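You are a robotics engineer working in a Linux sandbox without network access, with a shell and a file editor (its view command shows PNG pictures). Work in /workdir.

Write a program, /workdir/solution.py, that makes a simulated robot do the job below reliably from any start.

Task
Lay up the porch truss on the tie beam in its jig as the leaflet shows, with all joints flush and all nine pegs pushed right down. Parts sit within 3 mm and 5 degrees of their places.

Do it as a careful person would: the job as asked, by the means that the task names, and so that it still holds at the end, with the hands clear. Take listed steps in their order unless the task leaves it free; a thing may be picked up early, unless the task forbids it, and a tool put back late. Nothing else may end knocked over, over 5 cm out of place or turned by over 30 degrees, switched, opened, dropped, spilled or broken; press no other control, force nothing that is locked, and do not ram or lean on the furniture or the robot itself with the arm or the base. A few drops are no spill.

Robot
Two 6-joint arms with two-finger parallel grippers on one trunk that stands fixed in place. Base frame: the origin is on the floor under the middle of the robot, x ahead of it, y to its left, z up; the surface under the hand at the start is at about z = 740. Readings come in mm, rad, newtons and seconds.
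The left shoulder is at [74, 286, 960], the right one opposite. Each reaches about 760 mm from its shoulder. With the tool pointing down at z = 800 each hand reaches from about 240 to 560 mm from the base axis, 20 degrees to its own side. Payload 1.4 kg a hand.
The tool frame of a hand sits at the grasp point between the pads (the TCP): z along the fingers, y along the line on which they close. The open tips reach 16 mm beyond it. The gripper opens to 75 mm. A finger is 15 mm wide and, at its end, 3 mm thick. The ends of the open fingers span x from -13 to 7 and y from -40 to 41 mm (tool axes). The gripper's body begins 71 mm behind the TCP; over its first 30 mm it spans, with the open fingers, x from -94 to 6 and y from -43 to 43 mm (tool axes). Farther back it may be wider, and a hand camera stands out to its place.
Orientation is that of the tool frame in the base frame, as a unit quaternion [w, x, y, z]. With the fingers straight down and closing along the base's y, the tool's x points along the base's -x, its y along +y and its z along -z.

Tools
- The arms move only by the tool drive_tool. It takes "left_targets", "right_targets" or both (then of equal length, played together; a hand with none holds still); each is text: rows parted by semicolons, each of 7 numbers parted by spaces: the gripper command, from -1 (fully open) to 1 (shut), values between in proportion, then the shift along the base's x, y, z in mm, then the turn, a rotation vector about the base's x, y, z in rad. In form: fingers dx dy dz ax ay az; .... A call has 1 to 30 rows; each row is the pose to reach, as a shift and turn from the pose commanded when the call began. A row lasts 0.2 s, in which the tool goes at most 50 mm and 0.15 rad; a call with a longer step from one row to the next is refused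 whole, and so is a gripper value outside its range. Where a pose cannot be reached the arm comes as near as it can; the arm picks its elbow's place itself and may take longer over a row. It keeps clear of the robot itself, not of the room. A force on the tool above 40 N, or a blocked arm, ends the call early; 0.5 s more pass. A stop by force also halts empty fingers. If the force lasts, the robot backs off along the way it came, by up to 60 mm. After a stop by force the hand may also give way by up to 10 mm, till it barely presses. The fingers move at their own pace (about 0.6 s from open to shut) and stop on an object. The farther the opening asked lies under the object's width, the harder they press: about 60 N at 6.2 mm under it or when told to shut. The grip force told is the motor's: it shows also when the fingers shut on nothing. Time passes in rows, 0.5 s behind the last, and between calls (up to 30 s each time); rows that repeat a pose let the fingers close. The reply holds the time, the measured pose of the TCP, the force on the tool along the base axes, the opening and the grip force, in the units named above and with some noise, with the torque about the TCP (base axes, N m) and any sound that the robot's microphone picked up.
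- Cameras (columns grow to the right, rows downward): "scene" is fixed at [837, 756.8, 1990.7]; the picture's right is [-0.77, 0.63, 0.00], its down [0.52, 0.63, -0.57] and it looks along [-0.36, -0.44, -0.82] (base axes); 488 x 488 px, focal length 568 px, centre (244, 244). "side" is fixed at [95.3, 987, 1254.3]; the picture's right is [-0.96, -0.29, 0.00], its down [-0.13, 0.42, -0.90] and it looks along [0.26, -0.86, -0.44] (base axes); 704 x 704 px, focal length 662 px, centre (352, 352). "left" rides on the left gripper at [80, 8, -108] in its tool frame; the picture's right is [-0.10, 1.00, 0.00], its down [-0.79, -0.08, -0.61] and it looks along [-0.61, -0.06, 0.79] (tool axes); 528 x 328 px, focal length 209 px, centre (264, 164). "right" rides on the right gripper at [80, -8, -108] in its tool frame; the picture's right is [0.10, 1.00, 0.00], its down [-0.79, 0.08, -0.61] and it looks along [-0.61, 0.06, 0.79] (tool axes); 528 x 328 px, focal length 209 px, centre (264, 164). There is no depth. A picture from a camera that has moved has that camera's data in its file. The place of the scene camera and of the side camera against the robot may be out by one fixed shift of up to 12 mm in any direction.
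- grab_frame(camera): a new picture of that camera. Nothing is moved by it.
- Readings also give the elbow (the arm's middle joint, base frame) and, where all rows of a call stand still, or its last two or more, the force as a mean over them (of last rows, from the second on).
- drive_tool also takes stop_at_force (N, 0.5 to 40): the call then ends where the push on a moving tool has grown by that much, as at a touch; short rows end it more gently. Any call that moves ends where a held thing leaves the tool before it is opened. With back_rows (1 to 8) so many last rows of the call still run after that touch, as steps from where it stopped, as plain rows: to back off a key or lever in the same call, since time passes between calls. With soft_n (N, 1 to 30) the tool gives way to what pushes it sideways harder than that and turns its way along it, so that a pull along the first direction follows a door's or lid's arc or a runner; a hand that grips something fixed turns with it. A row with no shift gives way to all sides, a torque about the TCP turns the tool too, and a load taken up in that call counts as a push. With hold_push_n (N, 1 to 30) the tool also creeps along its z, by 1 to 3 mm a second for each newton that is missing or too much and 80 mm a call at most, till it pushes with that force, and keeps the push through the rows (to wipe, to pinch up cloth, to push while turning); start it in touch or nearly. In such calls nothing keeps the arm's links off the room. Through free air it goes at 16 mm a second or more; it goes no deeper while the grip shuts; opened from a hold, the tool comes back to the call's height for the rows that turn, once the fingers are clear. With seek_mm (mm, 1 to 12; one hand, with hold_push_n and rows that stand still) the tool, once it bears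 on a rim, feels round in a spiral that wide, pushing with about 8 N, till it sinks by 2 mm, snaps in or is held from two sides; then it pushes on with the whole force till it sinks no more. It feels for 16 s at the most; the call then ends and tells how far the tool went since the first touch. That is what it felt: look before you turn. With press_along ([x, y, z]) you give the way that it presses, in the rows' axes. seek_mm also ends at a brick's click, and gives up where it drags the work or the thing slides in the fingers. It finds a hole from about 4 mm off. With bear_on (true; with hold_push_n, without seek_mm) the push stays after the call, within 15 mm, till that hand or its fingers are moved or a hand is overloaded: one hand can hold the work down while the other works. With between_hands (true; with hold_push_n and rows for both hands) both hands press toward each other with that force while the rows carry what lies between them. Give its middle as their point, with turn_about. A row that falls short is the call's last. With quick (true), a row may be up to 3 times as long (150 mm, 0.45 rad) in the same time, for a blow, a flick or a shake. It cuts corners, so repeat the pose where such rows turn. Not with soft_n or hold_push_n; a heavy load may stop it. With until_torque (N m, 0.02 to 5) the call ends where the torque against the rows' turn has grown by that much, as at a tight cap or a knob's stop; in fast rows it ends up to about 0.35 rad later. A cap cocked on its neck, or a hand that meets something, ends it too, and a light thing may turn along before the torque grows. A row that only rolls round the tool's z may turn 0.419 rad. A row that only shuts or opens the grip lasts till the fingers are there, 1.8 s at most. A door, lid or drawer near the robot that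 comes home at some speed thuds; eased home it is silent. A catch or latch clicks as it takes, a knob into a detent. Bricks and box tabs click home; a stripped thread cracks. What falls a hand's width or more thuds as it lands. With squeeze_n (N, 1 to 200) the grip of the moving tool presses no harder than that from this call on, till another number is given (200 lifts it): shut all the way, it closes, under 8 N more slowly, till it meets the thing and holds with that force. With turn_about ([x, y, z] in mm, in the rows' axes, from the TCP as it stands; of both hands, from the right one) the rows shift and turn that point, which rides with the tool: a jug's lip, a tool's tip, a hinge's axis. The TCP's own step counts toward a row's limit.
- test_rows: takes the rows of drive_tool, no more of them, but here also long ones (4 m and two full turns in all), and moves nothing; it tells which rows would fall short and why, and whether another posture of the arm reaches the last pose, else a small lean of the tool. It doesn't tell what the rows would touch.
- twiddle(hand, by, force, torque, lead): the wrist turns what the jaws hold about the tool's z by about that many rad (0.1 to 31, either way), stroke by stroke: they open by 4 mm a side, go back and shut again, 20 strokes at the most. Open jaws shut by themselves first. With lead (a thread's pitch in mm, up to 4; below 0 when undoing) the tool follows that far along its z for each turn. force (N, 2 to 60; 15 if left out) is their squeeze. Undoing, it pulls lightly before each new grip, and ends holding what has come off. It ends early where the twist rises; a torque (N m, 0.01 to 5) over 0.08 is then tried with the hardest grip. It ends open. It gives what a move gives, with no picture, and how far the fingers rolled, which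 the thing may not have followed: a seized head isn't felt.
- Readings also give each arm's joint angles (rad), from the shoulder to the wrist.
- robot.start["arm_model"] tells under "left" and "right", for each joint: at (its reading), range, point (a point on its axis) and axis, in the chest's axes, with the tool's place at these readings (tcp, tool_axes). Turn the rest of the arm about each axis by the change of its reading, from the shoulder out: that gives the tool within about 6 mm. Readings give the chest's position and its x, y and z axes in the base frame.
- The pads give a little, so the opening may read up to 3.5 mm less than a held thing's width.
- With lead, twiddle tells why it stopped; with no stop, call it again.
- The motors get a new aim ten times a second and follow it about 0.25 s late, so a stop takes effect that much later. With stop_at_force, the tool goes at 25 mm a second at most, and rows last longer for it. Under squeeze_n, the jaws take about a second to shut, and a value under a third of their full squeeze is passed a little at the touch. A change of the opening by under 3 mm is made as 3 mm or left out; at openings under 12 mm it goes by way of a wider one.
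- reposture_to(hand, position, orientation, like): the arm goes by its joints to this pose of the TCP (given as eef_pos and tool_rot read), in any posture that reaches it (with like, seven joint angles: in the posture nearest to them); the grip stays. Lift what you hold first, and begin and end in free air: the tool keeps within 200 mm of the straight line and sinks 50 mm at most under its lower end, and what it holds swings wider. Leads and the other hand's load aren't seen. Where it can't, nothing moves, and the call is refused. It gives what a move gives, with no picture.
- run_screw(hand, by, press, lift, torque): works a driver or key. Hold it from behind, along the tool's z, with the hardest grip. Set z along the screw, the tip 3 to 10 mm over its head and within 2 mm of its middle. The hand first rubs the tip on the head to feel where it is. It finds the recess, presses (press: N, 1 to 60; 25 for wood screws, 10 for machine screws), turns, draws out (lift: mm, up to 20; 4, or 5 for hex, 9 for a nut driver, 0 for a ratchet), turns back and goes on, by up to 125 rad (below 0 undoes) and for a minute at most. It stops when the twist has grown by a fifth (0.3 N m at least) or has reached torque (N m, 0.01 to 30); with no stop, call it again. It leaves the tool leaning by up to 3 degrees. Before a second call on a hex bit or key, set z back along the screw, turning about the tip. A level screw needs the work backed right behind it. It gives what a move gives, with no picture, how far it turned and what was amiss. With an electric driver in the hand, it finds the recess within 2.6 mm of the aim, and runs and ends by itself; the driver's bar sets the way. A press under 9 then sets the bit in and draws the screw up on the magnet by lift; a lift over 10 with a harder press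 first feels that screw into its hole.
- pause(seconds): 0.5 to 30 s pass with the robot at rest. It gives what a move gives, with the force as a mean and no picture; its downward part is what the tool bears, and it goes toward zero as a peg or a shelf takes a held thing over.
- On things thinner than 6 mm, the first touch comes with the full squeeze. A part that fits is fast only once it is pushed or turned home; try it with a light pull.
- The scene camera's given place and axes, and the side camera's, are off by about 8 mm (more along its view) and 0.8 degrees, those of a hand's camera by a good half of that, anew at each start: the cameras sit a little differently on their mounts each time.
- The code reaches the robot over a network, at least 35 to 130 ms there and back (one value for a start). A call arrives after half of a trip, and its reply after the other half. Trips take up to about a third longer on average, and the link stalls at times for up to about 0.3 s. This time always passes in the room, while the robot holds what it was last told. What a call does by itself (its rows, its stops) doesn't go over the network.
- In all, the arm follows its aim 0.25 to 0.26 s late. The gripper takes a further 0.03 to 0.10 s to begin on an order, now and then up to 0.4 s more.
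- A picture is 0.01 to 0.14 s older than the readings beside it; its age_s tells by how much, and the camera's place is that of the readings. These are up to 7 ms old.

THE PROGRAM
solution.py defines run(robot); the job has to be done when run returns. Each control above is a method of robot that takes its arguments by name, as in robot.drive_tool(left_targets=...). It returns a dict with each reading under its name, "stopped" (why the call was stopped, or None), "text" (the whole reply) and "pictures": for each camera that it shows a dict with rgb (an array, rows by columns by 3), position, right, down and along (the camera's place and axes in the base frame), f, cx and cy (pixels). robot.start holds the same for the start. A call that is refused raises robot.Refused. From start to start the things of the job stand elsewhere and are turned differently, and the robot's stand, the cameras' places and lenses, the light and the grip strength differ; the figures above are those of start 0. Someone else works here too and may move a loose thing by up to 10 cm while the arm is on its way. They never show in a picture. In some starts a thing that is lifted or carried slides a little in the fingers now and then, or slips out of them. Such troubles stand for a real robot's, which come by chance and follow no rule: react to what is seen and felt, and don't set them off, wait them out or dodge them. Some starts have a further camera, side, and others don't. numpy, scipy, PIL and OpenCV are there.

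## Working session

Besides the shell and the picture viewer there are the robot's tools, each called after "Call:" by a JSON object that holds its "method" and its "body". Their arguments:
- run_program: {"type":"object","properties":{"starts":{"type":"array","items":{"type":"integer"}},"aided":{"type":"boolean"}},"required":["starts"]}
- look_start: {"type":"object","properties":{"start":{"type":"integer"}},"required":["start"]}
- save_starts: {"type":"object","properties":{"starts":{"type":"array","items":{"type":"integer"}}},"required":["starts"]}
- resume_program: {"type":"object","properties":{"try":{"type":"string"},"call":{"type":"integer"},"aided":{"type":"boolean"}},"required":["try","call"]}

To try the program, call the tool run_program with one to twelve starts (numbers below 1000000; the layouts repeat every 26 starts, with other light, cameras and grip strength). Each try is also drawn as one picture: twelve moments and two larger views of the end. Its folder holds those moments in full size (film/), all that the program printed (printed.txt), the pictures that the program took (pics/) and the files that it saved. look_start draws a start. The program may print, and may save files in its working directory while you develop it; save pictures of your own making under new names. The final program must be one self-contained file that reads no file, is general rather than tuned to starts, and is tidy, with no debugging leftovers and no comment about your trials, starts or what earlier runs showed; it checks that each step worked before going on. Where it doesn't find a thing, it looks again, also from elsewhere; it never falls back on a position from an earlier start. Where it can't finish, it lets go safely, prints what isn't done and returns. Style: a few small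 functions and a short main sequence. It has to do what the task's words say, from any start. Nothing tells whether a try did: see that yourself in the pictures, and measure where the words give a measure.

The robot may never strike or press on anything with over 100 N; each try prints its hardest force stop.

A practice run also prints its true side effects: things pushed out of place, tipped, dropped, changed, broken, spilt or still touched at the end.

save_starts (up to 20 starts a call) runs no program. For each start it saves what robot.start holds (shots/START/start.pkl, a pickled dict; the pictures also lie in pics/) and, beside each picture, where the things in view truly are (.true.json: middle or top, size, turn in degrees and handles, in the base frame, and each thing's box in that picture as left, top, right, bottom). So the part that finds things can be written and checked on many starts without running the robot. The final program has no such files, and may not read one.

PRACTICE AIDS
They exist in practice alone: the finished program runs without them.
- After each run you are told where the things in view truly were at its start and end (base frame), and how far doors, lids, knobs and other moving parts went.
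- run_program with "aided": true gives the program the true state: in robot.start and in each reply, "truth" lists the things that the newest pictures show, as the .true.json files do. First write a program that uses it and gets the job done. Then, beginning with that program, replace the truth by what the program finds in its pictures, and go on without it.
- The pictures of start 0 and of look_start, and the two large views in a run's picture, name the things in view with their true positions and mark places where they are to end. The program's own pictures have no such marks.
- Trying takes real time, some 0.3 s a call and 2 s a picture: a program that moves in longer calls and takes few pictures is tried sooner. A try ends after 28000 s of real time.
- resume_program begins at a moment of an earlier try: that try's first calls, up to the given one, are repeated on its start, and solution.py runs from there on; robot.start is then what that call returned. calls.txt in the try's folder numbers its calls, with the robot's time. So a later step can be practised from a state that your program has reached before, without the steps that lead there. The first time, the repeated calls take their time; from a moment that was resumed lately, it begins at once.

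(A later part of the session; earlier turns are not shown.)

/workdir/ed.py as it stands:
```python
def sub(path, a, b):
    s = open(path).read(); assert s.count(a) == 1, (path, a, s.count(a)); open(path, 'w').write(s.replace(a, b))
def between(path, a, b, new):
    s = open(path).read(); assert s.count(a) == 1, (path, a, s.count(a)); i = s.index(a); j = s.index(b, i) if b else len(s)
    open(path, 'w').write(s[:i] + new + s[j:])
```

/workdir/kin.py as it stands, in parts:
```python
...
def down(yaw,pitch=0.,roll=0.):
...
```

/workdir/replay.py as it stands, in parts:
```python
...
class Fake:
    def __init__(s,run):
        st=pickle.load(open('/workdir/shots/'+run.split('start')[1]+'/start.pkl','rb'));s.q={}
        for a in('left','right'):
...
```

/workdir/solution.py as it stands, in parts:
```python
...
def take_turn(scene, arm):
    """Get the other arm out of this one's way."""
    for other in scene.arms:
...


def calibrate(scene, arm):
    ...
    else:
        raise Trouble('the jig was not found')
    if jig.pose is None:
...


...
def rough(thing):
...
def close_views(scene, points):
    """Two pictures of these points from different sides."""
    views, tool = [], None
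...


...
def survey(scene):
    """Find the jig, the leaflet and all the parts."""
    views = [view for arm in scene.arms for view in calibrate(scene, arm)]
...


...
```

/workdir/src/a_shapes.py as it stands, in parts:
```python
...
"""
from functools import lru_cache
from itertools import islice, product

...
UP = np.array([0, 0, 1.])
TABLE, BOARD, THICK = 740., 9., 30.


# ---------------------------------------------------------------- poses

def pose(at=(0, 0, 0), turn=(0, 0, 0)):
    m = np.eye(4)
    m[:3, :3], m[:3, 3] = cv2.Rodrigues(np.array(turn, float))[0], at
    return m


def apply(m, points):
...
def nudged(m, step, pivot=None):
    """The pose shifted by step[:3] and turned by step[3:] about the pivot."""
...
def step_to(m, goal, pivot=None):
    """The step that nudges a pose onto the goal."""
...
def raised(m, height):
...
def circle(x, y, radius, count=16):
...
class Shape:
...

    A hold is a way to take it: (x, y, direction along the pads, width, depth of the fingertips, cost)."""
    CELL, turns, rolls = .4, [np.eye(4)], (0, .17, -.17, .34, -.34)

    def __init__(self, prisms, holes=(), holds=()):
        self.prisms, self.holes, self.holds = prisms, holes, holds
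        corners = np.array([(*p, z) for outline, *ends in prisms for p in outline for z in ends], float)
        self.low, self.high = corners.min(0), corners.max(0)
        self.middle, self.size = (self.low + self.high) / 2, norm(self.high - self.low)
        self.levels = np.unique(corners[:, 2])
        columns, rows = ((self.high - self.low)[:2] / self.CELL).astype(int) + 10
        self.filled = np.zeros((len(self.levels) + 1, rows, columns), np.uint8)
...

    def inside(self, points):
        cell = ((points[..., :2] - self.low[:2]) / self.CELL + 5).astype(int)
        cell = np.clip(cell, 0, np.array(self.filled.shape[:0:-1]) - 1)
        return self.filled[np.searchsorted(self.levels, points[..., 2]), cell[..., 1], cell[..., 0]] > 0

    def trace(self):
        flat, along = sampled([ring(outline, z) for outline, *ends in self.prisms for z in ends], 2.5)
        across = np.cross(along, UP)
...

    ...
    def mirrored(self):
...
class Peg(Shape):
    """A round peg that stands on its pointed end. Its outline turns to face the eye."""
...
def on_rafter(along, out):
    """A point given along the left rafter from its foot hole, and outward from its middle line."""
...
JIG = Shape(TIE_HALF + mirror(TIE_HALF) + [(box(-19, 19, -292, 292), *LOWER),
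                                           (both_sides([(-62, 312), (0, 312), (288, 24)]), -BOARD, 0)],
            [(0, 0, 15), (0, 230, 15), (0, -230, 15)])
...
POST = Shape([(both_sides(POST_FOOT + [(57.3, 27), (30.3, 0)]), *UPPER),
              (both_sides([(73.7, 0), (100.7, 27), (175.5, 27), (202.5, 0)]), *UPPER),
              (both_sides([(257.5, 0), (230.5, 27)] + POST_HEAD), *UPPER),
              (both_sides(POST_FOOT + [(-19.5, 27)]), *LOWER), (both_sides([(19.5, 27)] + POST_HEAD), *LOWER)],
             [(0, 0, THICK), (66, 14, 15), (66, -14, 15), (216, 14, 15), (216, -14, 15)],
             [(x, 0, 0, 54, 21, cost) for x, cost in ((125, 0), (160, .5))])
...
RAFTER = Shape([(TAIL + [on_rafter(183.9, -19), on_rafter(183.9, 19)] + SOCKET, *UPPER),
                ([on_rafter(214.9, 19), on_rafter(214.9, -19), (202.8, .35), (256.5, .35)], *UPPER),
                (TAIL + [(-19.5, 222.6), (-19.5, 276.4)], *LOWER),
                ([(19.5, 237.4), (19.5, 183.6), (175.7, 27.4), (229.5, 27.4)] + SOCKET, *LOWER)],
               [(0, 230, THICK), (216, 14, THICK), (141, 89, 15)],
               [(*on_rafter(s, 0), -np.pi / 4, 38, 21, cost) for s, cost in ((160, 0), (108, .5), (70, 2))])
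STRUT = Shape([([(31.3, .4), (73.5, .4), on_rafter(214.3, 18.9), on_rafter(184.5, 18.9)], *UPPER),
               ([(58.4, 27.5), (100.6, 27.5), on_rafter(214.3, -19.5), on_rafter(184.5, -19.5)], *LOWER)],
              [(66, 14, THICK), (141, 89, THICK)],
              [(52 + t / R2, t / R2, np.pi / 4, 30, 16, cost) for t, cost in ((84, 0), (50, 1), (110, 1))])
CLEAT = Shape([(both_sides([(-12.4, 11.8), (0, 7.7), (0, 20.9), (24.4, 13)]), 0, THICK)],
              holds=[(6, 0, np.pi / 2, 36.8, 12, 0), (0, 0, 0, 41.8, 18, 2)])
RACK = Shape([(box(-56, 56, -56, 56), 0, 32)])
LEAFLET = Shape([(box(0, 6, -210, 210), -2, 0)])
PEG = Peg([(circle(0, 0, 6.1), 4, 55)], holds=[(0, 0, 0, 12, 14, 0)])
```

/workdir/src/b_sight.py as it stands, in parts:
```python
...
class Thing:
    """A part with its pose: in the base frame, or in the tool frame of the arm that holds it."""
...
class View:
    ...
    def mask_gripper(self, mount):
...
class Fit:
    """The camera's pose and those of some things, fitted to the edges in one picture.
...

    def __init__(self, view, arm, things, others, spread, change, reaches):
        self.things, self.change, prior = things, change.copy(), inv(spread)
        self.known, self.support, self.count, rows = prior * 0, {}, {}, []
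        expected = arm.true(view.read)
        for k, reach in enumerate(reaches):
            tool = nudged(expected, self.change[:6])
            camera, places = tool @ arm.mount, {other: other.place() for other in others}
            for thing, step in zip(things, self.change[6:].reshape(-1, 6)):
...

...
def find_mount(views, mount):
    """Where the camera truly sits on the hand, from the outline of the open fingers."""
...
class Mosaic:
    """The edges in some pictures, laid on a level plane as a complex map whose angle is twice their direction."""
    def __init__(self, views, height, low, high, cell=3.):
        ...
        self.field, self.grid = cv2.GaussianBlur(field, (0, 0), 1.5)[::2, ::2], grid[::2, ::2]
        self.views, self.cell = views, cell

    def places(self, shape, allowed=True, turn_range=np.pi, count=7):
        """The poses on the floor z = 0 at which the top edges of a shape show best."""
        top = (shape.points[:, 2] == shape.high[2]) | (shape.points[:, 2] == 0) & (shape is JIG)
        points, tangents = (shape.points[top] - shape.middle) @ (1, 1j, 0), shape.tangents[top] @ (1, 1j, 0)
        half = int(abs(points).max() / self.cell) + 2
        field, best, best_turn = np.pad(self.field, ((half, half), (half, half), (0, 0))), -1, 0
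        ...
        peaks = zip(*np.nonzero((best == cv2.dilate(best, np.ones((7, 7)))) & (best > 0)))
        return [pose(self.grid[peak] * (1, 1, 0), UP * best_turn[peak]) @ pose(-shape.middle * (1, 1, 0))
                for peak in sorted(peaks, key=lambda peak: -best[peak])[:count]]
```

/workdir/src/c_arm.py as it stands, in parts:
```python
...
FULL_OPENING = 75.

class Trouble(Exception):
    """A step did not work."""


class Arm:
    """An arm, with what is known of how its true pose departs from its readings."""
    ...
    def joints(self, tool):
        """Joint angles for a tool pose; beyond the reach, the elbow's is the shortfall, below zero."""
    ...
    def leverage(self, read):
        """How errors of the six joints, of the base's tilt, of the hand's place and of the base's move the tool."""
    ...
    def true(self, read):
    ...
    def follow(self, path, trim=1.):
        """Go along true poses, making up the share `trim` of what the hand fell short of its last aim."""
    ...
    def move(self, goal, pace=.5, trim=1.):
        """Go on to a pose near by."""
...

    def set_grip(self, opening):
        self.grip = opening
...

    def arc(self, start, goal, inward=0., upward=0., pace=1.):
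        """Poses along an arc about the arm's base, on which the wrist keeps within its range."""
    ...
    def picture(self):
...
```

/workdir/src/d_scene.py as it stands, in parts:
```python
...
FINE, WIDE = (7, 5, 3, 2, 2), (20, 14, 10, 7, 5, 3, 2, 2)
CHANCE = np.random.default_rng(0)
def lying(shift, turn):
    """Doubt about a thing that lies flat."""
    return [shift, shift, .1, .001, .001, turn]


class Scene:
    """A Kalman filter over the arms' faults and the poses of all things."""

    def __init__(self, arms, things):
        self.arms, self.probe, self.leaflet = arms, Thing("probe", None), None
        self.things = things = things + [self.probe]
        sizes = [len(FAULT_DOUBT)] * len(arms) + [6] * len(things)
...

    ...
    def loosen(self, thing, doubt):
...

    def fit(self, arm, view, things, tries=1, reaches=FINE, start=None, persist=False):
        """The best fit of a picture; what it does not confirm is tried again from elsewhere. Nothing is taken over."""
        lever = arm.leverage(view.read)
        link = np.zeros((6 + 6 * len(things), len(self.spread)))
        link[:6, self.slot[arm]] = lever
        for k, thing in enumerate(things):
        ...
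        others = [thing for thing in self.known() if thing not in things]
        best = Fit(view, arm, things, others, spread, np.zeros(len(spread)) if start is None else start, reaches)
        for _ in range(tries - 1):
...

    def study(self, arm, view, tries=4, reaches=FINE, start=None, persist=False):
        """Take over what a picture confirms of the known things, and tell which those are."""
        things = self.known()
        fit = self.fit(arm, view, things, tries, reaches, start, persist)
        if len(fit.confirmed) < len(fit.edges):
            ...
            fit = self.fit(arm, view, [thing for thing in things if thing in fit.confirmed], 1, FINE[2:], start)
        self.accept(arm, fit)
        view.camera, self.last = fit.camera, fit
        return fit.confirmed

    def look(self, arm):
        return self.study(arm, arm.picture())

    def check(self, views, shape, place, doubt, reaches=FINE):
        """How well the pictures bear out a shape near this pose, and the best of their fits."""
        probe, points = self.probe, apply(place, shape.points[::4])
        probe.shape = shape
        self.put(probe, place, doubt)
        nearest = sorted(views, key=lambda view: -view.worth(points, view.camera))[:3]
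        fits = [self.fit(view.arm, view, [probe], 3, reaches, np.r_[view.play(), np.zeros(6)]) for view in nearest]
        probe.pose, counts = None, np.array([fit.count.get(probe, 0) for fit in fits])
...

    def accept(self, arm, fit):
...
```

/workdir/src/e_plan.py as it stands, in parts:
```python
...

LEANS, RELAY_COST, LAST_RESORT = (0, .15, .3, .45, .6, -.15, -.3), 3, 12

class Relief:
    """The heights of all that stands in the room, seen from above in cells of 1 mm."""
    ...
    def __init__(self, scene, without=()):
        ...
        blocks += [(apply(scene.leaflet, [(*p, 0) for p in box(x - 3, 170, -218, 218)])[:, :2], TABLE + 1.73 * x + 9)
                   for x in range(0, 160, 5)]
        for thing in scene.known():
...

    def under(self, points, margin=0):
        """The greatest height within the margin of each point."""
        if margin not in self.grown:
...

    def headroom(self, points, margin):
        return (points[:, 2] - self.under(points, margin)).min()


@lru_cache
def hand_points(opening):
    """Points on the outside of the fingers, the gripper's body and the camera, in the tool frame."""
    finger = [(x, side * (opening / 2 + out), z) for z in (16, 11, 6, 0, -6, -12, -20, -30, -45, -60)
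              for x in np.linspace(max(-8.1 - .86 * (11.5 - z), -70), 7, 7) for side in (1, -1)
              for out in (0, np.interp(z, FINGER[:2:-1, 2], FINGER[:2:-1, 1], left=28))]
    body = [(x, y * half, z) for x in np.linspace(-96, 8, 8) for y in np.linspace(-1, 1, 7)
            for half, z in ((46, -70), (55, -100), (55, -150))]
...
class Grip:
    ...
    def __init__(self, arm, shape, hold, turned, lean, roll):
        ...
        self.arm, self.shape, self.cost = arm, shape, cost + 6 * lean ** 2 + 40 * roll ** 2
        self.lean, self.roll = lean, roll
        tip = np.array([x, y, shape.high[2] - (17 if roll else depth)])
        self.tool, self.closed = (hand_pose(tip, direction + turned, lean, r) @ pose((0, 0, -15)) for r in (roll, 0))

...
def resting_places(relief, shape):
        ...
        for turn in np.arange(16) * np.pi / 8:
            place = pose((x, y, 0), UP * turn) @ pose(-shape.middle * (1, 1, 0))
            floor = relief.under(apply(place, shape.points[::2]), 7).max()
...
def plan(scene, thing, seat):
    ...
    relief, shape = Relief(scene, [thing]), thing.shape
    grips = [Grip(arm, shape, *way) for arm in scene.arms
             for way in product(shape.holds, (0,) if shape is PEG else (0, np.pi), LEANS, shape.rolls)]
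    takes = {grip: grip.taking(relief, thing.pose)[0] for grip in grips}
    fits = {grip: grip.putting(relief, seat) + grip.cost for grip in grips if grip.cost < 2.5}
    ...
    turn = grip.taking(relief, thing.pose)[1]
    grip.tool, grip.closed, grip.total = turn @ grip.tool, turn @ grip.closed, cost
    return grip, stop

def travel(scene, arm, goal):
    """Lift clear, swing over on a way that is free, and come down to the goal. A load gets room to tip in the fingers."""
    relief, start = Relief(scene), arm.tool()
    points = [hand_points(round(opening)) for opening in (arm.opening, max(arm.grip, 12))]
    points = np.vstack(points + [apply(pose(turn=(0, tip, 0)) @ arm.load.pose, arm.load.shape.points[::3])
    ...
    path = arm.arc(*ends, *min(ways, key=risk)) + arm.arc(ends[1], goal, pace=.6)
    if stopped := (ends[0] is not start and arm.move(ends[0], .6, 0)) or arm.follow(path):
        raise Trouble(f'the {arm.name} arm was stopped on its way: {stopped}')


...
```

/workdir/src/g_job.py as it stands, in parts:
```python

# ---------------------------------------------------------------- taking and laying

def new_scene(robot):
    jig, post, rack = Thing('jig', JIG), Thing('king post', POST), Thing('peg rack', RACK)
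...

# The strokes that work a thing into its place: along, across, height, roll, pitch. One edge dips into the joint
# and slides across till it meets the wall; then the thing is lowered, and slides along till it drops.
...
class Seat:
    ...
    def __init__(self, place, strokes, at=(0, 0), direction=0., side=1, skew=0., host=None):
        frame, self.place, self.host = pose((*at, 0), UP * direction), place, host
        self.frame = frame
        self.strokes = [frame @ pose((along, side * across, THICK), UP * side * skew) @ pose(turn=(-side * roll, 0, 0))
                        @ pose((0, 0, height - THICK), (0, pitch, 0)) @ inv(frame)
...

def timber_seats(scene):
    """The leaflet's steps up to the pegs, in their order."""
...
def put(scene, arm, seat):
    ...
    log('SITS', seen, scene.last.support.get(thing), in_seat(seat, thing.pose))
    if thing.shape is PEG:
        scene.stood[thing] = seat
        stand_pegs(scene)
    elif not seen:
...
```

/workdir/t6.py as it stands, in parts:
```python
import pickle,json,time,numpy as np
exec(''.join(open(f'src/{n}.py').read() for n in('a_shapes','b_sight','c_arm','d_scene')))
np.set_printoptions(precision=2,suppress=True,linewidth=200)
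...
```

```bash
cd /workdir && python - <<'E'
from ed import *
A, B, C, D, P = ('src/' + n + '.py' for n in ('a_shapes', 'b_sight', 'c_arm', 'd_scene', 'e_plan'))
sub(A, "from functools import lru_cache\n", "from contextlib import suppress\nfrom functools import lru_cache\n")
sub(A, """TABLE, BOARD, THICK = 740., 9., 30.
""", '''TABLE, BOARD, THICK = 740., 9., 30.


class Failure(Exception):
    """The job cannot be finished."""


class Trouble(Failure):
    """A step did not work, but may be tried again."""
''')
sub(C, '''class Trouble(Exception):
    """A step did not work."""


''', '')
sub(A, '''    A hold is a way to take it: (x, y, direction along the pads, width, depth of the fingertips, cost)."""''',
'''    A hold is a way to take it: (x, y, direction along the pads, width, depth of the fingertips, cost).
    `rests` are its poses when it lies loose on the origin; its outline is then at the height `brow`."""''')
sub(A, """        corners = np.array([(*p, z) for outline, *ends in prisms for p in outline for z in ends], float)
        self.low, self.high = corners.min(0), corners.max(0)
        self.middle, self.size = (self.low + self.high) / 2, norm(self.high - self.low)
        self.levels = np.unique(corners[:, 2])
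""", """        self.corners = np.array([(*p, z) for outline, *ends in prisms for p in outline for z in ends], float)
        self.low, self.high, self.levels = self.corners.min(0), self.corners.max(0), np.unique(self.corners[:, 2])
        self.middle, self.size = (self.low + self.high) / 2, norm(self.high - self.low)
        self.rests, self.brow = [pose(-self.middle * (1, 1, 0))], self.high[2]
""")
sub(A, """    def trace(self):
        tip = """, """    def __init__(self):
        super().__init__([(circle(0, 0, 6.1), 4, 55)], holds=[(0, 0, 0, 12, 14, 0)])
        on_its_side, self.brow = pose(turn=(0, -np.pi / 2, 0)) @ pose(-self.middle), 6
        self.rests = [pose(UP * self.brow, UP * turn) @ on_its_side for turn in (0, np.pi)]

    def trace(self):
        tip = """)
sub(A, "PEG = Peg([(circle(0, 0, 6.1), 4, 55)], holds=[(0, 0, 0, 12, 14, 0)])", "PEG = Peg()")
between(B, '        """The poses on the floor z = 0', '        half = int(', '''        """The poses on the floor z = 0 at which the outline of a shape shows best."""
        points, tangents = apply(shape.rests[0], shape.points), shape.tangents @ shape.rests[0][:3, :3].T
        top = (abs(points[:, 2] - shape.brow) < 1) | (points[:, 2] == 0) & (shape is JIG)
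        points, tangents = points[top] @ (1, 1j, 0), tangents[top] @ (1, 1j, 0)
''')
sub(B, """        return [pose(self.grid[peak] * (1, 1, 0), UP * best_turn[peak]) @ pose(-shape.middle * (1, 1, 0))
                for peak in sorted(peaks, key=lambda peak: -best[peak])[:count]]""",
"""        return [pose(self.grid[peak] * (1, 1, 0), UP * best_turn[peak]) @ rest
                for peak in sorted(peaks, key=lambda peak: -best[peak])[:count] for rest in shape.rests]""")
sub(B, "        self.views, self.cell = views, cell\n", "        self.views, self.height, self.cell = views, height, cell\n")

sub(D, '''class Scene:
    """A Kalman filter over the arms' faults and the poses of all things."""

    def __init__(self, arms, things):
        self.arms, self.probe, self.leaflet = arms, Thing("probe", None), None
''', '''def rough(shape, place):
    """Doubt about a thing that has just been found. Where it is tipped, its height and slope are open too."""
    return lying(3, 4 / shape.size) + (abs(place[2, :3]).max() < .9999) * np.array([4, 4, 5, .06, .06, .04])


class Belief:
    """A Kalman filter over the arms' faults and the poses of all things."""

    def __init__(self, arms, things):
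        self.arms, self.probe = arms, Thing('probe', None)
''')
sub(D, "    return [shift, shift, .1, .001, .001, turn]", "    return np.array([shift, shift, .1, .001, .001, turn])")
sub(D, """        view.camera, self.last = fit.camera, fit
        return fit.confirmed

    def look(self, arm):
        return self.study(arm, arm.picture())

    def check(self, views, shape, place, doubt, reaches=FINE):
        \"\"\"How well the pictures bear out a shape near this pose, and the best of their fits.\"\"\"
        probe, points = self.probe, apply(place, shape.points[::4])
""", """        view.camera, view.shows = fit.camera, fit.confirmed
        return view.shows

    def check(self, views, shape, place, doubt):
        \"\"\"How well the pictures bear out a shape near this pose, and the best of their fits.\"\"\"
        probe, points, reaches = self.probe, apply(place, shape.points[::4]), WIDE if doubt[0] > 5 else FINE
""")
# a view knows its arm
s = open(D).read()
s = s.replace("def fit(self, arm, view, things,", "def fit(self, view, things,").replace("def study(self, arm, view,", "def study(self, view,")
s = s.replace("self.fit(arm, view,", "self.fit(view,").replace("self.fit(view.arm, view,", "self.fit(view,").replace("Fit(view, arm, things,", "Fit(view, things,")
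s = s.replace("lever = arm.leverage(view.read)", "lever = view.arm.leverage(view.read)").replace("link[:6, self.slot[arm]] = lever", "link[:6, self.slot[view.arm]] = lever")
s = s.replace("self.accept(arm, fit)", "self.accept(view.arm, fit)")
open(D, 'w').write(s)
sub(B, "def __init__(self, view, arm, things, others, spread, change, reaches):", "def __init__(self, view, things, others, spread, change, reaches):")
sub(B, "expected = arm.true(view.read)", "expected = view.arm.true(view.read)")
sub(B, "tool @ arm.mount, {other", "tool @ view.arm.mount, {other")

sub(P, "LEANS, RELAY_COST, LAST_RESORT = (0, .15, .3, .45, .6, -.15, -.3), 3, 12", "LEANS, STEEP_LEANS = (0, .15, .3, .45, .6, -.15, -.3), (.95, -.87)\nRELAY_COST, LAST_RESORT = 3, 12")
sub(P, "for x in range(0, 160, 5)]", "for x in range(0, 160, 5) if scene.leaflet is not None]")
between(P, '        """The greatest height within', '        cell = np.clip(', '''        """The greatest height within the margin of each point; for a margin below zero, the least."""
        if margin not in self.grown:
            disc = cv2.getStructuringElement(cv2.MORPH_ELLIPSE, (2 * abs(margin) + 1,) * 2)
            self.grown[margin] = (cv2.dilate if margin > 0 else cv2.erode)(self.grown[0], disc)
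''')
sub(P, """        return (points[:, 2] - self.under(points, margin)).min()
""", '''        return (points[:, 2] - self.under(points, margin)).min()

    def settle(self, shape, place):
        """The pose in which a thing comes to rest when it is let down here."""
        points, middle = apply(place, np.r_[shape.points, shape.corners]), apply(place, shape.middle)
        slopes = np.mgrid[-15:16, -15:16].reshape(2, -1).T * .02
        lifts = (self.under(points, -4) - points[:, 2] - slopes @ (points - middle)[:, :2].T).max(1)
        k = np.argmin(lifts + 3 * norm(slopes, axis=1))
        return nudged(place, np.r_[UP * lifts[k], slopes[k, 1], -slopes[k, 0], 0], middle)
''')
sub(P, "        self.lean, self.roll = lean, roll\n", "")
sub(P, "place = pose((x, y, 0), UP * turn) @ pose(-shape.middle * (1, 1, 0))", "place = pose((x, y, 0), UP * turn) @ shape.rests[0]")
sub(P, """    if thing.shape is PEG:
        return [hole for hole in scene.holes + scene.rack_holes if hole not in scene.stood.values()]
    return islice(resting_places(relief, thing.shape), 300)""",
"""    return scene.free_holes() if thing.shape is PEG else islice(resting_places(relief, thing.shape), 300)""")
sub(P, """    grips = [Grip(arm, shape, *way) for arm in scene.arms
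             for way in product(shape.holds, (0,) if shape is PEG else (0, np.pi), LEANS, shape.rolls)]
""", """    leans = LEANS + STEEP_LEANS * int(thing.pose[2, 2] < .8)
    grips = [Grip(arm, shape, *way) for arm in scene.arms
             for way in product(shape.holds, (0,) if shape is PEG else (0, np.pi), leans, shape.rolls)]
""")
sub(P, "grip.tool, grip.closed, grip.total = turn @ grip.tool, turn @ grip.closed, cost", "grip.tool, grip.closed = turn @ grip.tool, turn @ grip.closed")
sub(P, """def travel(scene, arm, goal):
    \"\"\"Lift clear, swing over on a way that is free, and come down to the goal. A load gets room to tip in the fingers.\"\"\"
""", """def travel(scene, arm, goal, grip):
    \"\"\"Lift clear, swing over on a free way with the fingers at `grip`, and come down. A load gets room to tip.\"\"\"
""")
sub(P, "(arm.opening, max(arm.grip, 12))", "(arm.opening, max(grip, 12))")
sub(P, """    if stopped := (ends[0] is not start and arm.move(ends[0], .6, 0)) or arm.follow(path):
        raise Trouble(f'the {arm.name} arm was stopped on its way: {stopped}')
""", """    if ends[0] is not start:
        arm.expect(arm.move(ends[0], .6, 0))
    arm.grip = grip
    arm.expect(arm.follow(path))
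""")
sub(C, """    def set_grip(self, opening):""", """    def expect(self, stopped):
        if stopped:
            raise Trouble(f'the {self.name} arm was stopped: {stopped}')

    def set_grip(self, opening):""")
E
cat > src/f_find.py <<'E'


# ---------------------------------------------------------------- finding things

# Where each hand looks from at first: swing, radius, height, lean, twist. The last is also where it waits.
STATIONS = [(-.85, 330, 960, -.14, .6), (-.95, 380, 900, -.1, .3), (-.6, 340, 930, -.1, -.5), (-.55, 430, 900, 0, .2),
            (-.1, 430, 900, 0, 0), (-.2, 300, 960, -.14, 0), (.35, 290, 940, -.1, -1.7), (.3, 420, 900, 0, -.2),
            (0, 300, 940, -.1, 1.4), (.75, 400, 900, -.1, -.3), (.8, 330, 940, -.1, .6), (.95, 300, 950, -.1, 0)]
TABLE_AREA = (150, -820), (800, 760)
SPOTS = list(product((300, 520), range(-600, 601, 240)))
FLOORS = TABLE + np.array([0, BOARD, 20, 31, BOARD + THICK])
LIKELY, SURE = .58, .72


def take_turn(scene, arm):
    """Get the other arm out of this one's way."""
    for other in scene.arms:
        wait = other.station(*STATIONS[-1])
        if other is not arm and norm(step_to(other.tool(), wait)[:3]) > 30:
            travel(scene, other, wait, other.grip)


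def look_round(arm):
    """Take a picture from each station, and learn from the fingers in them how the camera sits on the hand."""
    views = []
    for station in STATIONS:
        arm.follow(arm.arc(arm.tool(), arm.station(*station)))
        views.append(arm.picture())
    arm.mount, arm.open_view = find_mount(views, arm.mount), views[0]
    for view in views:
        view.camera = view.read @ arm.mount
        view.mask_gripper(arm.mount)
    return views


def find_jig(scene, views):
    """The first of the pictures that shows the jig well, and its fit."""
    for view in views:
        places = Mosaic([view], TABLE + BOARD + THICK, (150, -560), (720, 560), 5.).places(JIG, turn_range=.25)
        checks = [scene.check([view], JIG, raised(place, TABLE + BOARD), lying(30, .05)) for place in places]
        for support, fit in sorted(checks, key=lambda check: -check[1].score)[:1]:
            if support > .62 and fit.score > 100:
                return view, fit
    raise Failure('the jig was not found')


def calibrate(scene, arm):
    """Look round with one hand, and learn from the jig how far the arm's readings are out."""
    views = look_round(arm)
    first, fit = find_jig(scene, views)
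    if scene.jig.pose is None:
        scene.put(scene.jig, fit.places[scene.probe], lying(30, .05))
    camera = scene.jig.pose @ inv(fit.places[scene.probe]) @ fit.camera
    scene.study(first, start=np.r_[step_to(first.read, camera @ inv(arm.mount)), np.zeros(6)])
    for view in views:
        if view is not first:
            scene.study(view, 12, WIDE)
    return views


def close_views(scene, points):
    """Two pictures of these points from different sides."""
    views, tool = [], None
    for _ in range(2):
        arm, tool = lookout(scene, points, tool)
        take_turn(scene, arm)
        travel(scene, arm, tool, FULL_OPENING)
        views.append(arm.picture())
        scene.study(views[-1], 8, WIDE)
    return views


def layers(views, shape, spot, reach):
    """Mosaics about a spot, one for each height at which a thing may have come to rest."""
    return [Mosaic(views, floor + shape.brow, np.subtract(spot, reach), np.add(spot, reach)) for floor in FLOORS]


def search(scene, mosaics, things, wrong=()):
    """Which of these things the pictures show best, away from the wrong spots: (support, thing, pose)."""
    relief, grid, found = Relief(scene, things), mosaics[0].grid[..., :2], [(0, None, None)]
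    allowed = np.all([abs(grid[..., 1]) < 710] + [norm(grid - spot, axis=2) > 30 for spot in wrong], 0)
    for thing in things:
        shape, places = thing.shape, [hole.place() for hole in scene.free_holes()] if thing.shape is PEG else []
        for mosaic in mosaics:
            room = relief.under(grid, 4) < mosaic.height - shape.brow + 11
            places += [relief.settle(shape, place) for place in mosaic.places(shape, allowed & room)]
        for place in places:
            support, fit = scene.check(mosaics[0].views, shape, place, rough(shape, place))
            found.append((support, thing, fit.places[scene.probe]))
    return max(found, key=lambda option: option[0])


def find(scene, mosaics, things):
    """Take over the pose of one of these things, and tell whether one showed. What the pictures only hint at
    gets a closer look, and so does a strut, as the two are nearly alike from above."""
    wrong = []
    for _ in range(4):
        views, (support, thing, place) = [], search(scene, mosaics, things, wrong)
        if thing is None:
            break
        points = apply(place, thing.shape.points[::4])
        wrong.append(points[:, :2].mean(0))
        if support < SURE or thing in scene.struts:
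            views, area = close_views(scene, points), (points[:, :2].min(0) - 30, points[:, :2].max(0) + 30)
            support, thing, place = search(scene, [Mosaic(views, mosaic.height, *area) for mosaic in mosaics], things)
        if support > LIKELY:
            scene.put(thing, place, rough(thing.shape, place))
            scene.stand_pegs()
            for view in views:
                scene.study(view)
            return True
    return False


def seek(scene, things, spots, mosaics=()):
    """Find one of these things: in the mosaics or, failing that, by looking at one spot after another."""
    views, spots = [], list(spots)
    while not (mosaics and find(scene, mosaics, things)):
        if not spots:
            raise Failure(f'the {things[0].name} was not found')
        spot = spots.pop(0)
        views = views[-2:] + close_views(scene, np.array([(*p, TABLE + THICK) for p in circle(*spot, 130 if views else 60)]))
        mosaics = layers(views, things[0].shape, spot, 330)


def survey(scene):
    """Find the jig, the leaflet and all the parts."""
    views = [view for arm in scene.arms for view in calibrate(scene, arm)]
    foot = apply(scene.jig.pose, (385, 0, 0))[:2]
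    scene.leaflet = raised(Mosaic(views, TABLE, foot - (45, 300), foot + (45, 300), 2.).places(LEAFLET, True, .09)[0], TABLE)
    mosaics = [Mosaic(views, TABLE + THICK, *TABLE_AREA)]
    for kind in ([scene.post], scene.rafters, [scene.rack], scene.struts, scene.cleats):
        while missing := list({thing.shape: thing for thing in kind if thing.pose is None}.values()):
            seek(scene, missing, SPOTS, mosaics)
    for view in views:
        scene.study(view)


def find_again(scene, thing):
    """Look for a thing round about where it last was, then farther and farther off."""
    was, spot, thing.pose = thing.pose, thing.middle()[:2], None
    scene.stand_pegs()
    seek(scene, [thing], [spot, spot] + sorted(SPOTS, key=lambda other: norm(spot - other)))
    if thing is scene.rack:
        thing.pose = min((thing.pose @ pose(turn=UP * k * np.pi / 2) for k in range(4)), key=lambda m: norm(step_to(was, m)[3:]))
    if thing.shape is PEG:
        scene.stood.update({thing: hole for hole in scene.free_holes() if hole.holds(thing)})
    scene.stand_pegs()
E
python - <<'E'
import sys; sys.path.insert(0, '/workdir')
from ed import *
G = '/workdir/src/g_job.py'
between(G, "def new_scene(robot):", "# The strokes that work", "")
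sub(G, "# ---------------------------------------------------------------- taking and laying\n\n", "# ---------------------------------------------------------------- the truss\n\n")
sub(G, "        self.frame = frame\n", "")
between(G, "def timber_seats(scene):", None, '''class Scene(Belief):
    """The jig and its parts, the pegs that have `stood` in holes, and what has been `laid` so far."""

    def __init__(self, robot):
        self.jig, self.post, self.rack = Thing('jig', JIG), Thing('king post', POST), Thing('peg rack', RACK)
        self.rafters = [Thing('left rafter', RAFTER), Thing('right rafter', RAFTER.mirrored())]
        self.struts = [Thing('left strut', STRUT), Thing('right strut', STRUT.mirrored())]
        self.cleats, self.pegs = [Thing('cleat', CLEAT) for _ in range(2)], [Thing('peg', PEG) for _ in range(9)]
        self.parts = [self.post] + self.rafters + self.struts + self.cleats + self.pegs
        super().__init__([Arm(robot, 'left'), Arm(robot, 'right')], [self.jig, self.rack] + self.parts)
        self.holes = [hole_in(timber, at, TABLE + BOARD) for timber in self.parts
                      for at in timber.shape.holes if at[2] == THICK]
        self.rack_holes = [hole_in(self.rack, at, TABLE + 7.5) for at in product((-36, 0, 36), (-36, 0, 36), (32,))]
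        self.stood, self.laid, self.leaflet = dict(zip(self.pegs, self.rack_holes)), [], None

    def free_holes(self):
        return [hole for hole in self.holes + self.rack_holes if hole not in self.stood.values()]

    def bearer(self, thing):
        """The thing itself or, for a peg in a hole, what it stands in."""
        return self.stood[thing].host if thing in self.stood else thing

    def stand_pegs(self):
        """Pegs that stand in holes go with them."""
        for peg, hole in self.stood.items():
            if hole.host.pose is None:
                peg.pose = None
            else:
                self.put(peg, hole.place(), (2, 2, .5, .001, .001, .001))


def steps(scene):
    """The leaflet's steps in their order, each a part and its seat. The farthest pegs and holes come first."""
    jig, post = scene.jig, scene.post
    yield post, Seat(lambda: jig.pose, POST_STROKES)
    for s, rafter in zip((1, -1), scene.rafters):
        yield rafter, spanning(scene, jig, (0, 230 * s), post, (216, 14 * s), RAFTER_STROKES, -s)
    for s, rafter, strut in zip((1, -1), scene.rafters, scene.struts):
        yield strut, spanning(scene, rafter, (141, 89 * s), post, (66, 14 * s), STRUT_STROKES, -s)
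    for s, rafter, cleat in zip((1, -1), scene.rafters, sorted(scene.cleats, key=lambda cleat: -cleat.pose[1, 3])):
        socket = pose(np.r_[on_rafter(133.4, 19.3), 0] * (1, s, 1), UP * s * np.pi / 4)
        yield cleat, Seat(lambda rafter=rafter, socket=socket: rafter.pose @ socket, CLEAT_STROKES, side=s, skew=.025)
    pegs = sorted(scene.pegs, key=lambda peg: -min(norm(peg.pose[:2, 3] - arm.base[:2]) for arm in scene.arms))
    yield from zip(pegs, sorted(scene.holes, key=lambda hole: -abs(hole.place()[1, 3] - scene.rack.pose[1, 3])))


# ---------------------------------------------------------------- taking and laying

# How far a held thing may have slid in the fingers: between two pictures, on a journey, and at the most.
SLIDE, CARRY_SLIDE, FAR_SLIDE = (.5, .05, .5, .002, .008, .002), (1, .3, 1, .005, .03, .005), (4, .5, 4, .02, .2, .02)


def watch(scene, arm, thing):
    """Look at a thing that is in the hand or before it. Where it does not show as expected, look wider."""
    view, thing = arm.picture(), scene.bearer(thing)
    if thing.holder:
        if arm.is_empty():
            raise Trouble(f'the {thing.name} has slipped out')
        scene.loosen(thing, SLIDE)
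    if thing not in scene.study(view) and not (thing.holder and thing.shape is PEG):
        scene.loosen(thing, FAR_SLIDE if thing.holder else 2 * rough(thing.shape, thing.pose))
        if thing not in scene.study(view, 16, WIDE) and not thing.holder:
            raise Trouble(f'the {thing.name} is not where it was')
    scene.stand_pegs()


def close_in(scene, arm, thing, aim, heights):
    """Come down toward aim() step by step, looking before each step."""
    for k, height in enumerate(heights):
        watch(scene, arm, thing)
        arm.expect(arm.move(raised(aim(), height), .3, .7 if k else 1))
    watch(scene, arm, thing)


def widest(scene, thing, tool, width):
    """How far the fingers can be open round a thing without touching anything else."""
    relief = Relief(scene, [thing])
    return next((opening for opening in np.minimum(width + np.array([22, 18, 14, 10]), FULL_OPENING)
                 if relief.headroom(apply(tool, hand_points(round(opening))), 4) > 2), width + 7)


def take(scene, thing, grip):
    """Bring the open hand round a thing, shut it, and check by the opening that it has the thing."""
    arm, opening = grip.arm, max(widest(scene, thing, thing.pose @ grip.tool, grip.width), grip.width + 14)
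    take_turn(scene, arm)
    travel(scene, arm, raised(thing.pose @ grip.tool, 45), opening)
    scene.loosen(thing, lying(1, .005))
    close_in(scene, arm, thing, lambda: thing.pose @ grip.tool, (28, 0))
    arm.set_grip(0)
    if abs(arm.opening - grip.width + 1) > 4:
        arm.set_grip(opening)
        raise Trouble(f'the fingers missed the {thing.name}')
    held, pads = inv(grip.closed), np.array([0, 0, 10])
    held = nudged(held, step_to(held, inv(arm.tool()) @ thing.pose, pads) * (1, 0, 1, 0, 1, 0), pads)
    scene.put(thing, arm.tool() @ held, (1, 1.5, 1, .015, .015, .015), arm)
    scene.stood.pop(thing, None)
    arm.load = thing


def make_strokes(scene, arm, seat, aim, bias):
    """Work the held thing in, and tell whether it went down. What has been laid may shift in its joints."""
    for thing in scene.laid:
        scene.loosen(thing, lying(.7, .008))
    for stroke in seat.strokes[1:]:
        tool = raised(aim(stroke), bias * (stroke is not seat.strokes[-1]))
        stopped = arm.move(tool, .15, .5 * (stroke is seat.strokes[1]))
        if stopped or arm.is_empty() or arm.tool()[2, 3] > tool[2, 3] + 6:
            arm.move(raised(arm.tool(), 30), .3, 0)
            return False
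    return True


def work_in(scene, arm, seat):
    """Carry the held thing over its seat and into it; where it sticks, look harder and begin again."""
    thing, relief = arm.load, Relief(scene)

    def cost(turn):
        return seat.cost(arm, relief, turn @ inv(thing.pose), arm.opening)

    def aim(stroke=seat.strokes[0]):
        return seat.place() @ stroke @ turn @ inv(thing.pose)

    for k, bias in enumerate((0, 1.5, -1.5, 0)):
        turn = min(CHANCE.permutation(thing.shape.turns), key=cost)
        if cost(turn) == np.inf or arm.is_empty():
            raise Trouble(f'the {thing.name} has slid in the fingers')
        travel(scene, arm, raised(aim(), 15 + thing.shape.size / 10), 0)
        scene.loosen(thing, CARRY_SLIDE)
        if k and thing.shape is PEG:
            scene.loosen(thing, FAR_SLIDE)
            scene.study(arm.picture(), 16, WIDE, persist=True)
        close_in(scene, arm, thing, aim, (8, 0))
        if cost(turn) < np.inf and make_strokes(scene, arm, seat, aim, bias):
            return
    raise Trouble(f'the {thing.name} does not go in')


def let_go(scene, arm, place):
    """Open the fingers and draw the hand up, leaving the thing at this pose."""
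    thing, arm.load = arm.load, None
    arm.set_grip(widest(scene, thing, arm.tool(), arm.opening))
    scene.put(thing, place, (1, 1, 1, .01, .01, .015))
    arm.move(raised(arm.tool(), 45), .5, 0)


def is_there(scene, arm, thing):
    """Whether a thing shows where it was let go, from above or else from the sides. A peg can be too faint to see
    in its hole: as it was felt going down, it counts unless it shows lying near by."""
    if thing in scene.study(arm.picture()):
        return True
    views = close_views(scene, apply(thing.pose, thing.shape.points[::4]))
    if any(thing in view.shows for view in views):
        return True
    if thing.shape is PEG:
        support, _, place = search(scene, layers(views, PEG, thing.pose[:2, 3], 90), [thing])
        return support < LIKELY or place[2, 2] > .8
    return False


def put(scene, arm, seat):
    """Bring the held thing into a seat, let go, and see that it lies there."""
    thing = arm.load
    work_in(scene, arm, seat)
    let_go(scene, arm, seat.place())
    if not is_there(scene, arm, thing):
        raise Trouble(f'the {thing.name} does not sit right')
    if thing.shape is PEG:
        scene.stood[thing] = seat
        scene.stand_pegs()


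def set_down(scene, arm):
    """Put the held thing somewhere, to be taken afresh."""
    thing, relief = arm.load, Relief(scene)
    for stop in stops_for(scene, thing, relief):
        if any(stop.cost(arm, relief, turn @ inv(thing.pose), arm.opening) < 2 for turn in thing.shape.turns):
            return put(scene, arm, stop)
    raise Trouble(f'there is no place to set the {thing.name} down')


def recover(scene, thing):
    """After trouble: set the thing down if it is still in the hand, else find it again."""
    if arm := thing.holder:
        arm.set_grip(0)
        if not arm.is_empty():
            return set_down(scene, arm)
        let_go(scene, arm, thing.place())
    if scene.bearer(thing) not in scene.laid:
        find_again(scene, scene.bearer(thing))


def lay(scene, thing, seat):
    """Bring a thing into its seat, by way of a stop where no one grip serves."""
    troubled = False
    for _ in range(10):
        try:
            if troubled:
                recover(scene, thing)
            troubled = False
            if not seat.holds(thing):
                grip, stop = plan(scene, thing, seat)
                take(scene, thing, grip)
                put(scene, grip.arm, stop)
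            if seat.holds(thing):
                return scene.laid.append(thing)
        except Trouble as trouble:
            print(f'Trying again, as {trouble}.')
            troubled = True
    raise Failure(f'the {thing.name} could not be laid')


def withdraw(scene):
    """Lower whatever is still held onto what lies under it, let go, and take both hands clear."""
    for arm in scene.arms:
        if thing := arm.load:
            arm.move(raised(arm.tool(), -Relief(scene).headroom(apply(thing.place(), thing.shape.points), 0)), .3, 0)
            let_go(scene, arm, thing.place())
    for arm in scene.arms:
        take_turn(scene, arm)


def run(robot):
    scene = Scene(robot)
    try:
        survey(scene)
        for thing, seat in steps(scene):
            lay(scene, thing, seat)
        print('The truss is laid up and pegged.')
    except (Failure, robot.Refused) as failure:
        left_over = ', '.join(thing.name for thing in scene.parts if thing not in scene.laid)
        print(f'Not finished, as {failure}. Not laid: {left_over}.')
    with suppress(Failure, robot.Refused):
        withdraw(scene)
''')
sub('/workdir/src/c_arm.py', "    def expect(self, stopped):", "    def is_empty(self):\n        return self.opening < 5\n\n    def expect(self, stopped):")
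E
cat dbgtools.py vw.py replay.py t19.py
```

```text
def truth_places(truth):
    "poses of the parts from a truth list (dev only)"
    out={}
    sel=lambda n:[t for t in truth if n in t['name']]
    def P(t):
        m=pose(t['centre'],UP*np.radians(t['yaw']));return m
    fr=dict(post=pose((119,0,15)))
    for m,s in((1,'L'),(-1,'R')):
        x,y=on_rafter((-52+343.8)/2,0);fr['rafter'+s]=pose((x,y*m,15),UP*m*np.pi*.75)
        t=(-15+.5+178/R2+19)/2;fr['strut'+s]=pose((52+t/R2,m*t/R2,15),UP*m*np.pi/4)
    for t in sel('post'): out['post']=P(t)@inv(fr['post'])
    for k in('rafter','strut'):
        for t,s in zip(sel(k),'LR'): out[k+s]=P(t)@inv(fr[k+s])
    for i,t in enumerate(sel('cleat')): out['cleat%d'%i]=P(t)@pose((0,-6,-15),UP*np.pi/2)
    pg=sel('peg')
    if len(pg)==9: c=np.mean([t['centre'] for t in pg],0);out['rack']=pose((c[0],c[1],740),UP*np.radians(pg[0]['yaw']))
    return out
def overlay(view,camera,places,z=2,only=None):
    im=cv2.resize((255*(np.clip(view.image,0,255)/255)**.48).astype('u1'),None,fx=z,fy=z,interpolation=cv2.INTER_CUBIC)
    for t,(p,tg) in visible_edges(view,camera,only or list(places),places).items():
        seen=inv(camera)@places[t];d,w,_=view.match(apply(seen,p),tg@seen[:3,:3].T,2)
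        for q,dd,ww in zip(view.project(apply(seen,p)),d,w):
            cv2.circle(im,tuple(((q*z-.5)*16).astype(int)),7*z,(0,200,0) if ww>0 and abs(dd)<.8 else (255,0,255),-1,cv2.LINE_AA,4)
    return Image.fromarray(im)
"usage: vw.py run n1 n2 ... [-c cols] [-z zoom] [-crop]"
from dev import *
import argparse
p=argparse.ArgumentParser();p.add_argument('run');p.add_argument('n',type=int,nargs='+');p.add_argument('-c',type=int,default=2);p.add_argument('-z',type=int,default=2);p.add_argument('-w',type=int,default=800);p.add_argument('-box',type=int,nargs=4,default=[0,0,528,270]);p.add_argument('-raw',action='store_true');a=p.parse_args()
rb=Rb();rb.start=pickle.load(open('/workdir/shots/0/start.pkl','rb'));sc=new_scene(rb);ims=[]
for n in a.n:
    im,free,f,c,cam,pl=pickle.load(open(f'{a.run}/view{n:03d}.pkl','rb'))
    v=View.__new__(View);v.image=im.astype('f')**1.5/16;v.free,v.focal,v.centre=free,f,c
    places={sc.things[i]:m for i,m,ok in pl if sc.things[i].shape}
    ims.append(overlay(v,cam,{} if a.raw else places,a.z).crop([k*a.z for k in a.box]))
sheet(ims,'/workdir/v/a.png',a.c,w=a.w,labels=a.n)
from dev import *
import re
def log(*a): 
    if VERB: print(*[round(float(v),2) if isinstance(v,(float,np.floating)) else v for v in a])
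import dev; VERB=0
def pic(f):
    d=json.load(open(f[:-4]+'.json')); d['rgb']=np.array(Image.open(f).convert('RGB')); return d
class Fake:
    def __init__(s,run):
        st=pickle.load(open('/workdir/shots/'+run.split('start')[1]+'/start.pkl','rb'));s.q={}
        for a in('left','right'):
            fs=sorted(glob.glob(f'{run}/pics/*_{a}.png'),key=lambda f:int(os.path.basename(f).split('_')[0]));s.q[a]=fs[1:]
        s.start=st;s.last={}
    def grab_frame(s,camera):
        if s.q[camera]: s.last[camera]=s.q[camera].pop(0)
        return dict(pictures={camera:pic(s.last[camera])})
    def drive_tool(s,**k): return dict(s.start,stopped=None)
def truth(run):
    n=int(run.split('start')[1])%26
    T={}
    for f in glob.glob(f'/workdir/shots/{n}/pics/*.true.json'):
        j=json.load(open(f))
        for t in (j if isinstance(j,list) else j['things']): T[json.dumps(t['centre'])]=t
    return list(T.values())
"planning-only simulation on the saved layouts"
from dev import *
import dev
def jigpos(T):
    x,y=apply(T['rafterR'],(*on_rafter(146,0),15)*np.array([1,-1,1]))[:2]+(-181,205)
    return round((x-235)/50)*50+235,round((y-40)/50)*50+40
def layout(s,rng):
    rb=Rb();rb.start=pickle.load(open(f'shots/{s}/start.pkl','rb'));sc=new_scene(rb)
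    T=truth_places(json.load(open(f'shots/{s}/pics/000_scene.true.json'))['things'])
    if len(T)<8: return None,None
    jp=jigpos(T);T['jig']=pose((*jp,749)); off=pose((*rng.normal(size=2)*(7,4),0))
    for t,n in zip(sc.things,('jig','post','rack','rafterL','rafterR','strutL','strutR','cleat0','cleat1')): locate(sc,t,off@T[n])
    sc.leaflet=sc.jig.pose@pose((365+30*rng.random(),0,-9)); sc.cleats.sort(key=lambda c:-c.pose[1,3])
    for a in sc.arms: a.faults=rng.normal(size=17)*FAULT_DOUBT*.7
    return sc,jp
def fake_lay(sc,thing,seat):
    d=thing.name[0]+thing.name.split()[-1][:2]+':'
    for k in range(4):
        try: grip,stop=plan(sc,thing,seat)
        except Trouble: d+='FAIL'; stop=seat; grip=None
        if grip: d+=grip.arm.name[0]+(f'/l{grip.lean}' if grip.lean>.4 or grip.lean<-.2 else '')+(f'/r{grip.roll}' if grip.roll else '')+('/end' if grip.width>40 and thing.shape is CLEAT else '')
        thing.pose=stop.place()
        if thing.shape is PEG: sc.stood[thing]=stop
        if grip and grip.total>11: d+='/COST%.0f'%grip.total
        if stop is seat: break
        d+='>'
    else: d+='LOOP'
    sc.laid[thing]=seat
    if 'FAIL' in d or 'LOOP' in d or '/r' in d or '/l0.6' in d or d.count('>')>1 or '/end' in d or 'COST' in d or ALL: OUT.append(d.replace('0.','.'))
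    N[0]+=d.count('>')
dev.lay=fake_lay; dev.take_turn=lambda *a:None
if __name__=='__main__':
  ALL='-a' in sys.argv
  for s in [int(a) for a in sys.argv[1:] if a!='-a']:
    sc,jp=layout(s,np.random.default_rng(s+int(os.environ.get('SEED',0))))
    if sc is None: print(s,'missing'); continue
    OUT=[];N=[0];t0=time.time(); build(sc); print(s,jp,'relays',N[0],' '.join(OUT),'%.0fs'%(time.time()-t0),flush=True)
```

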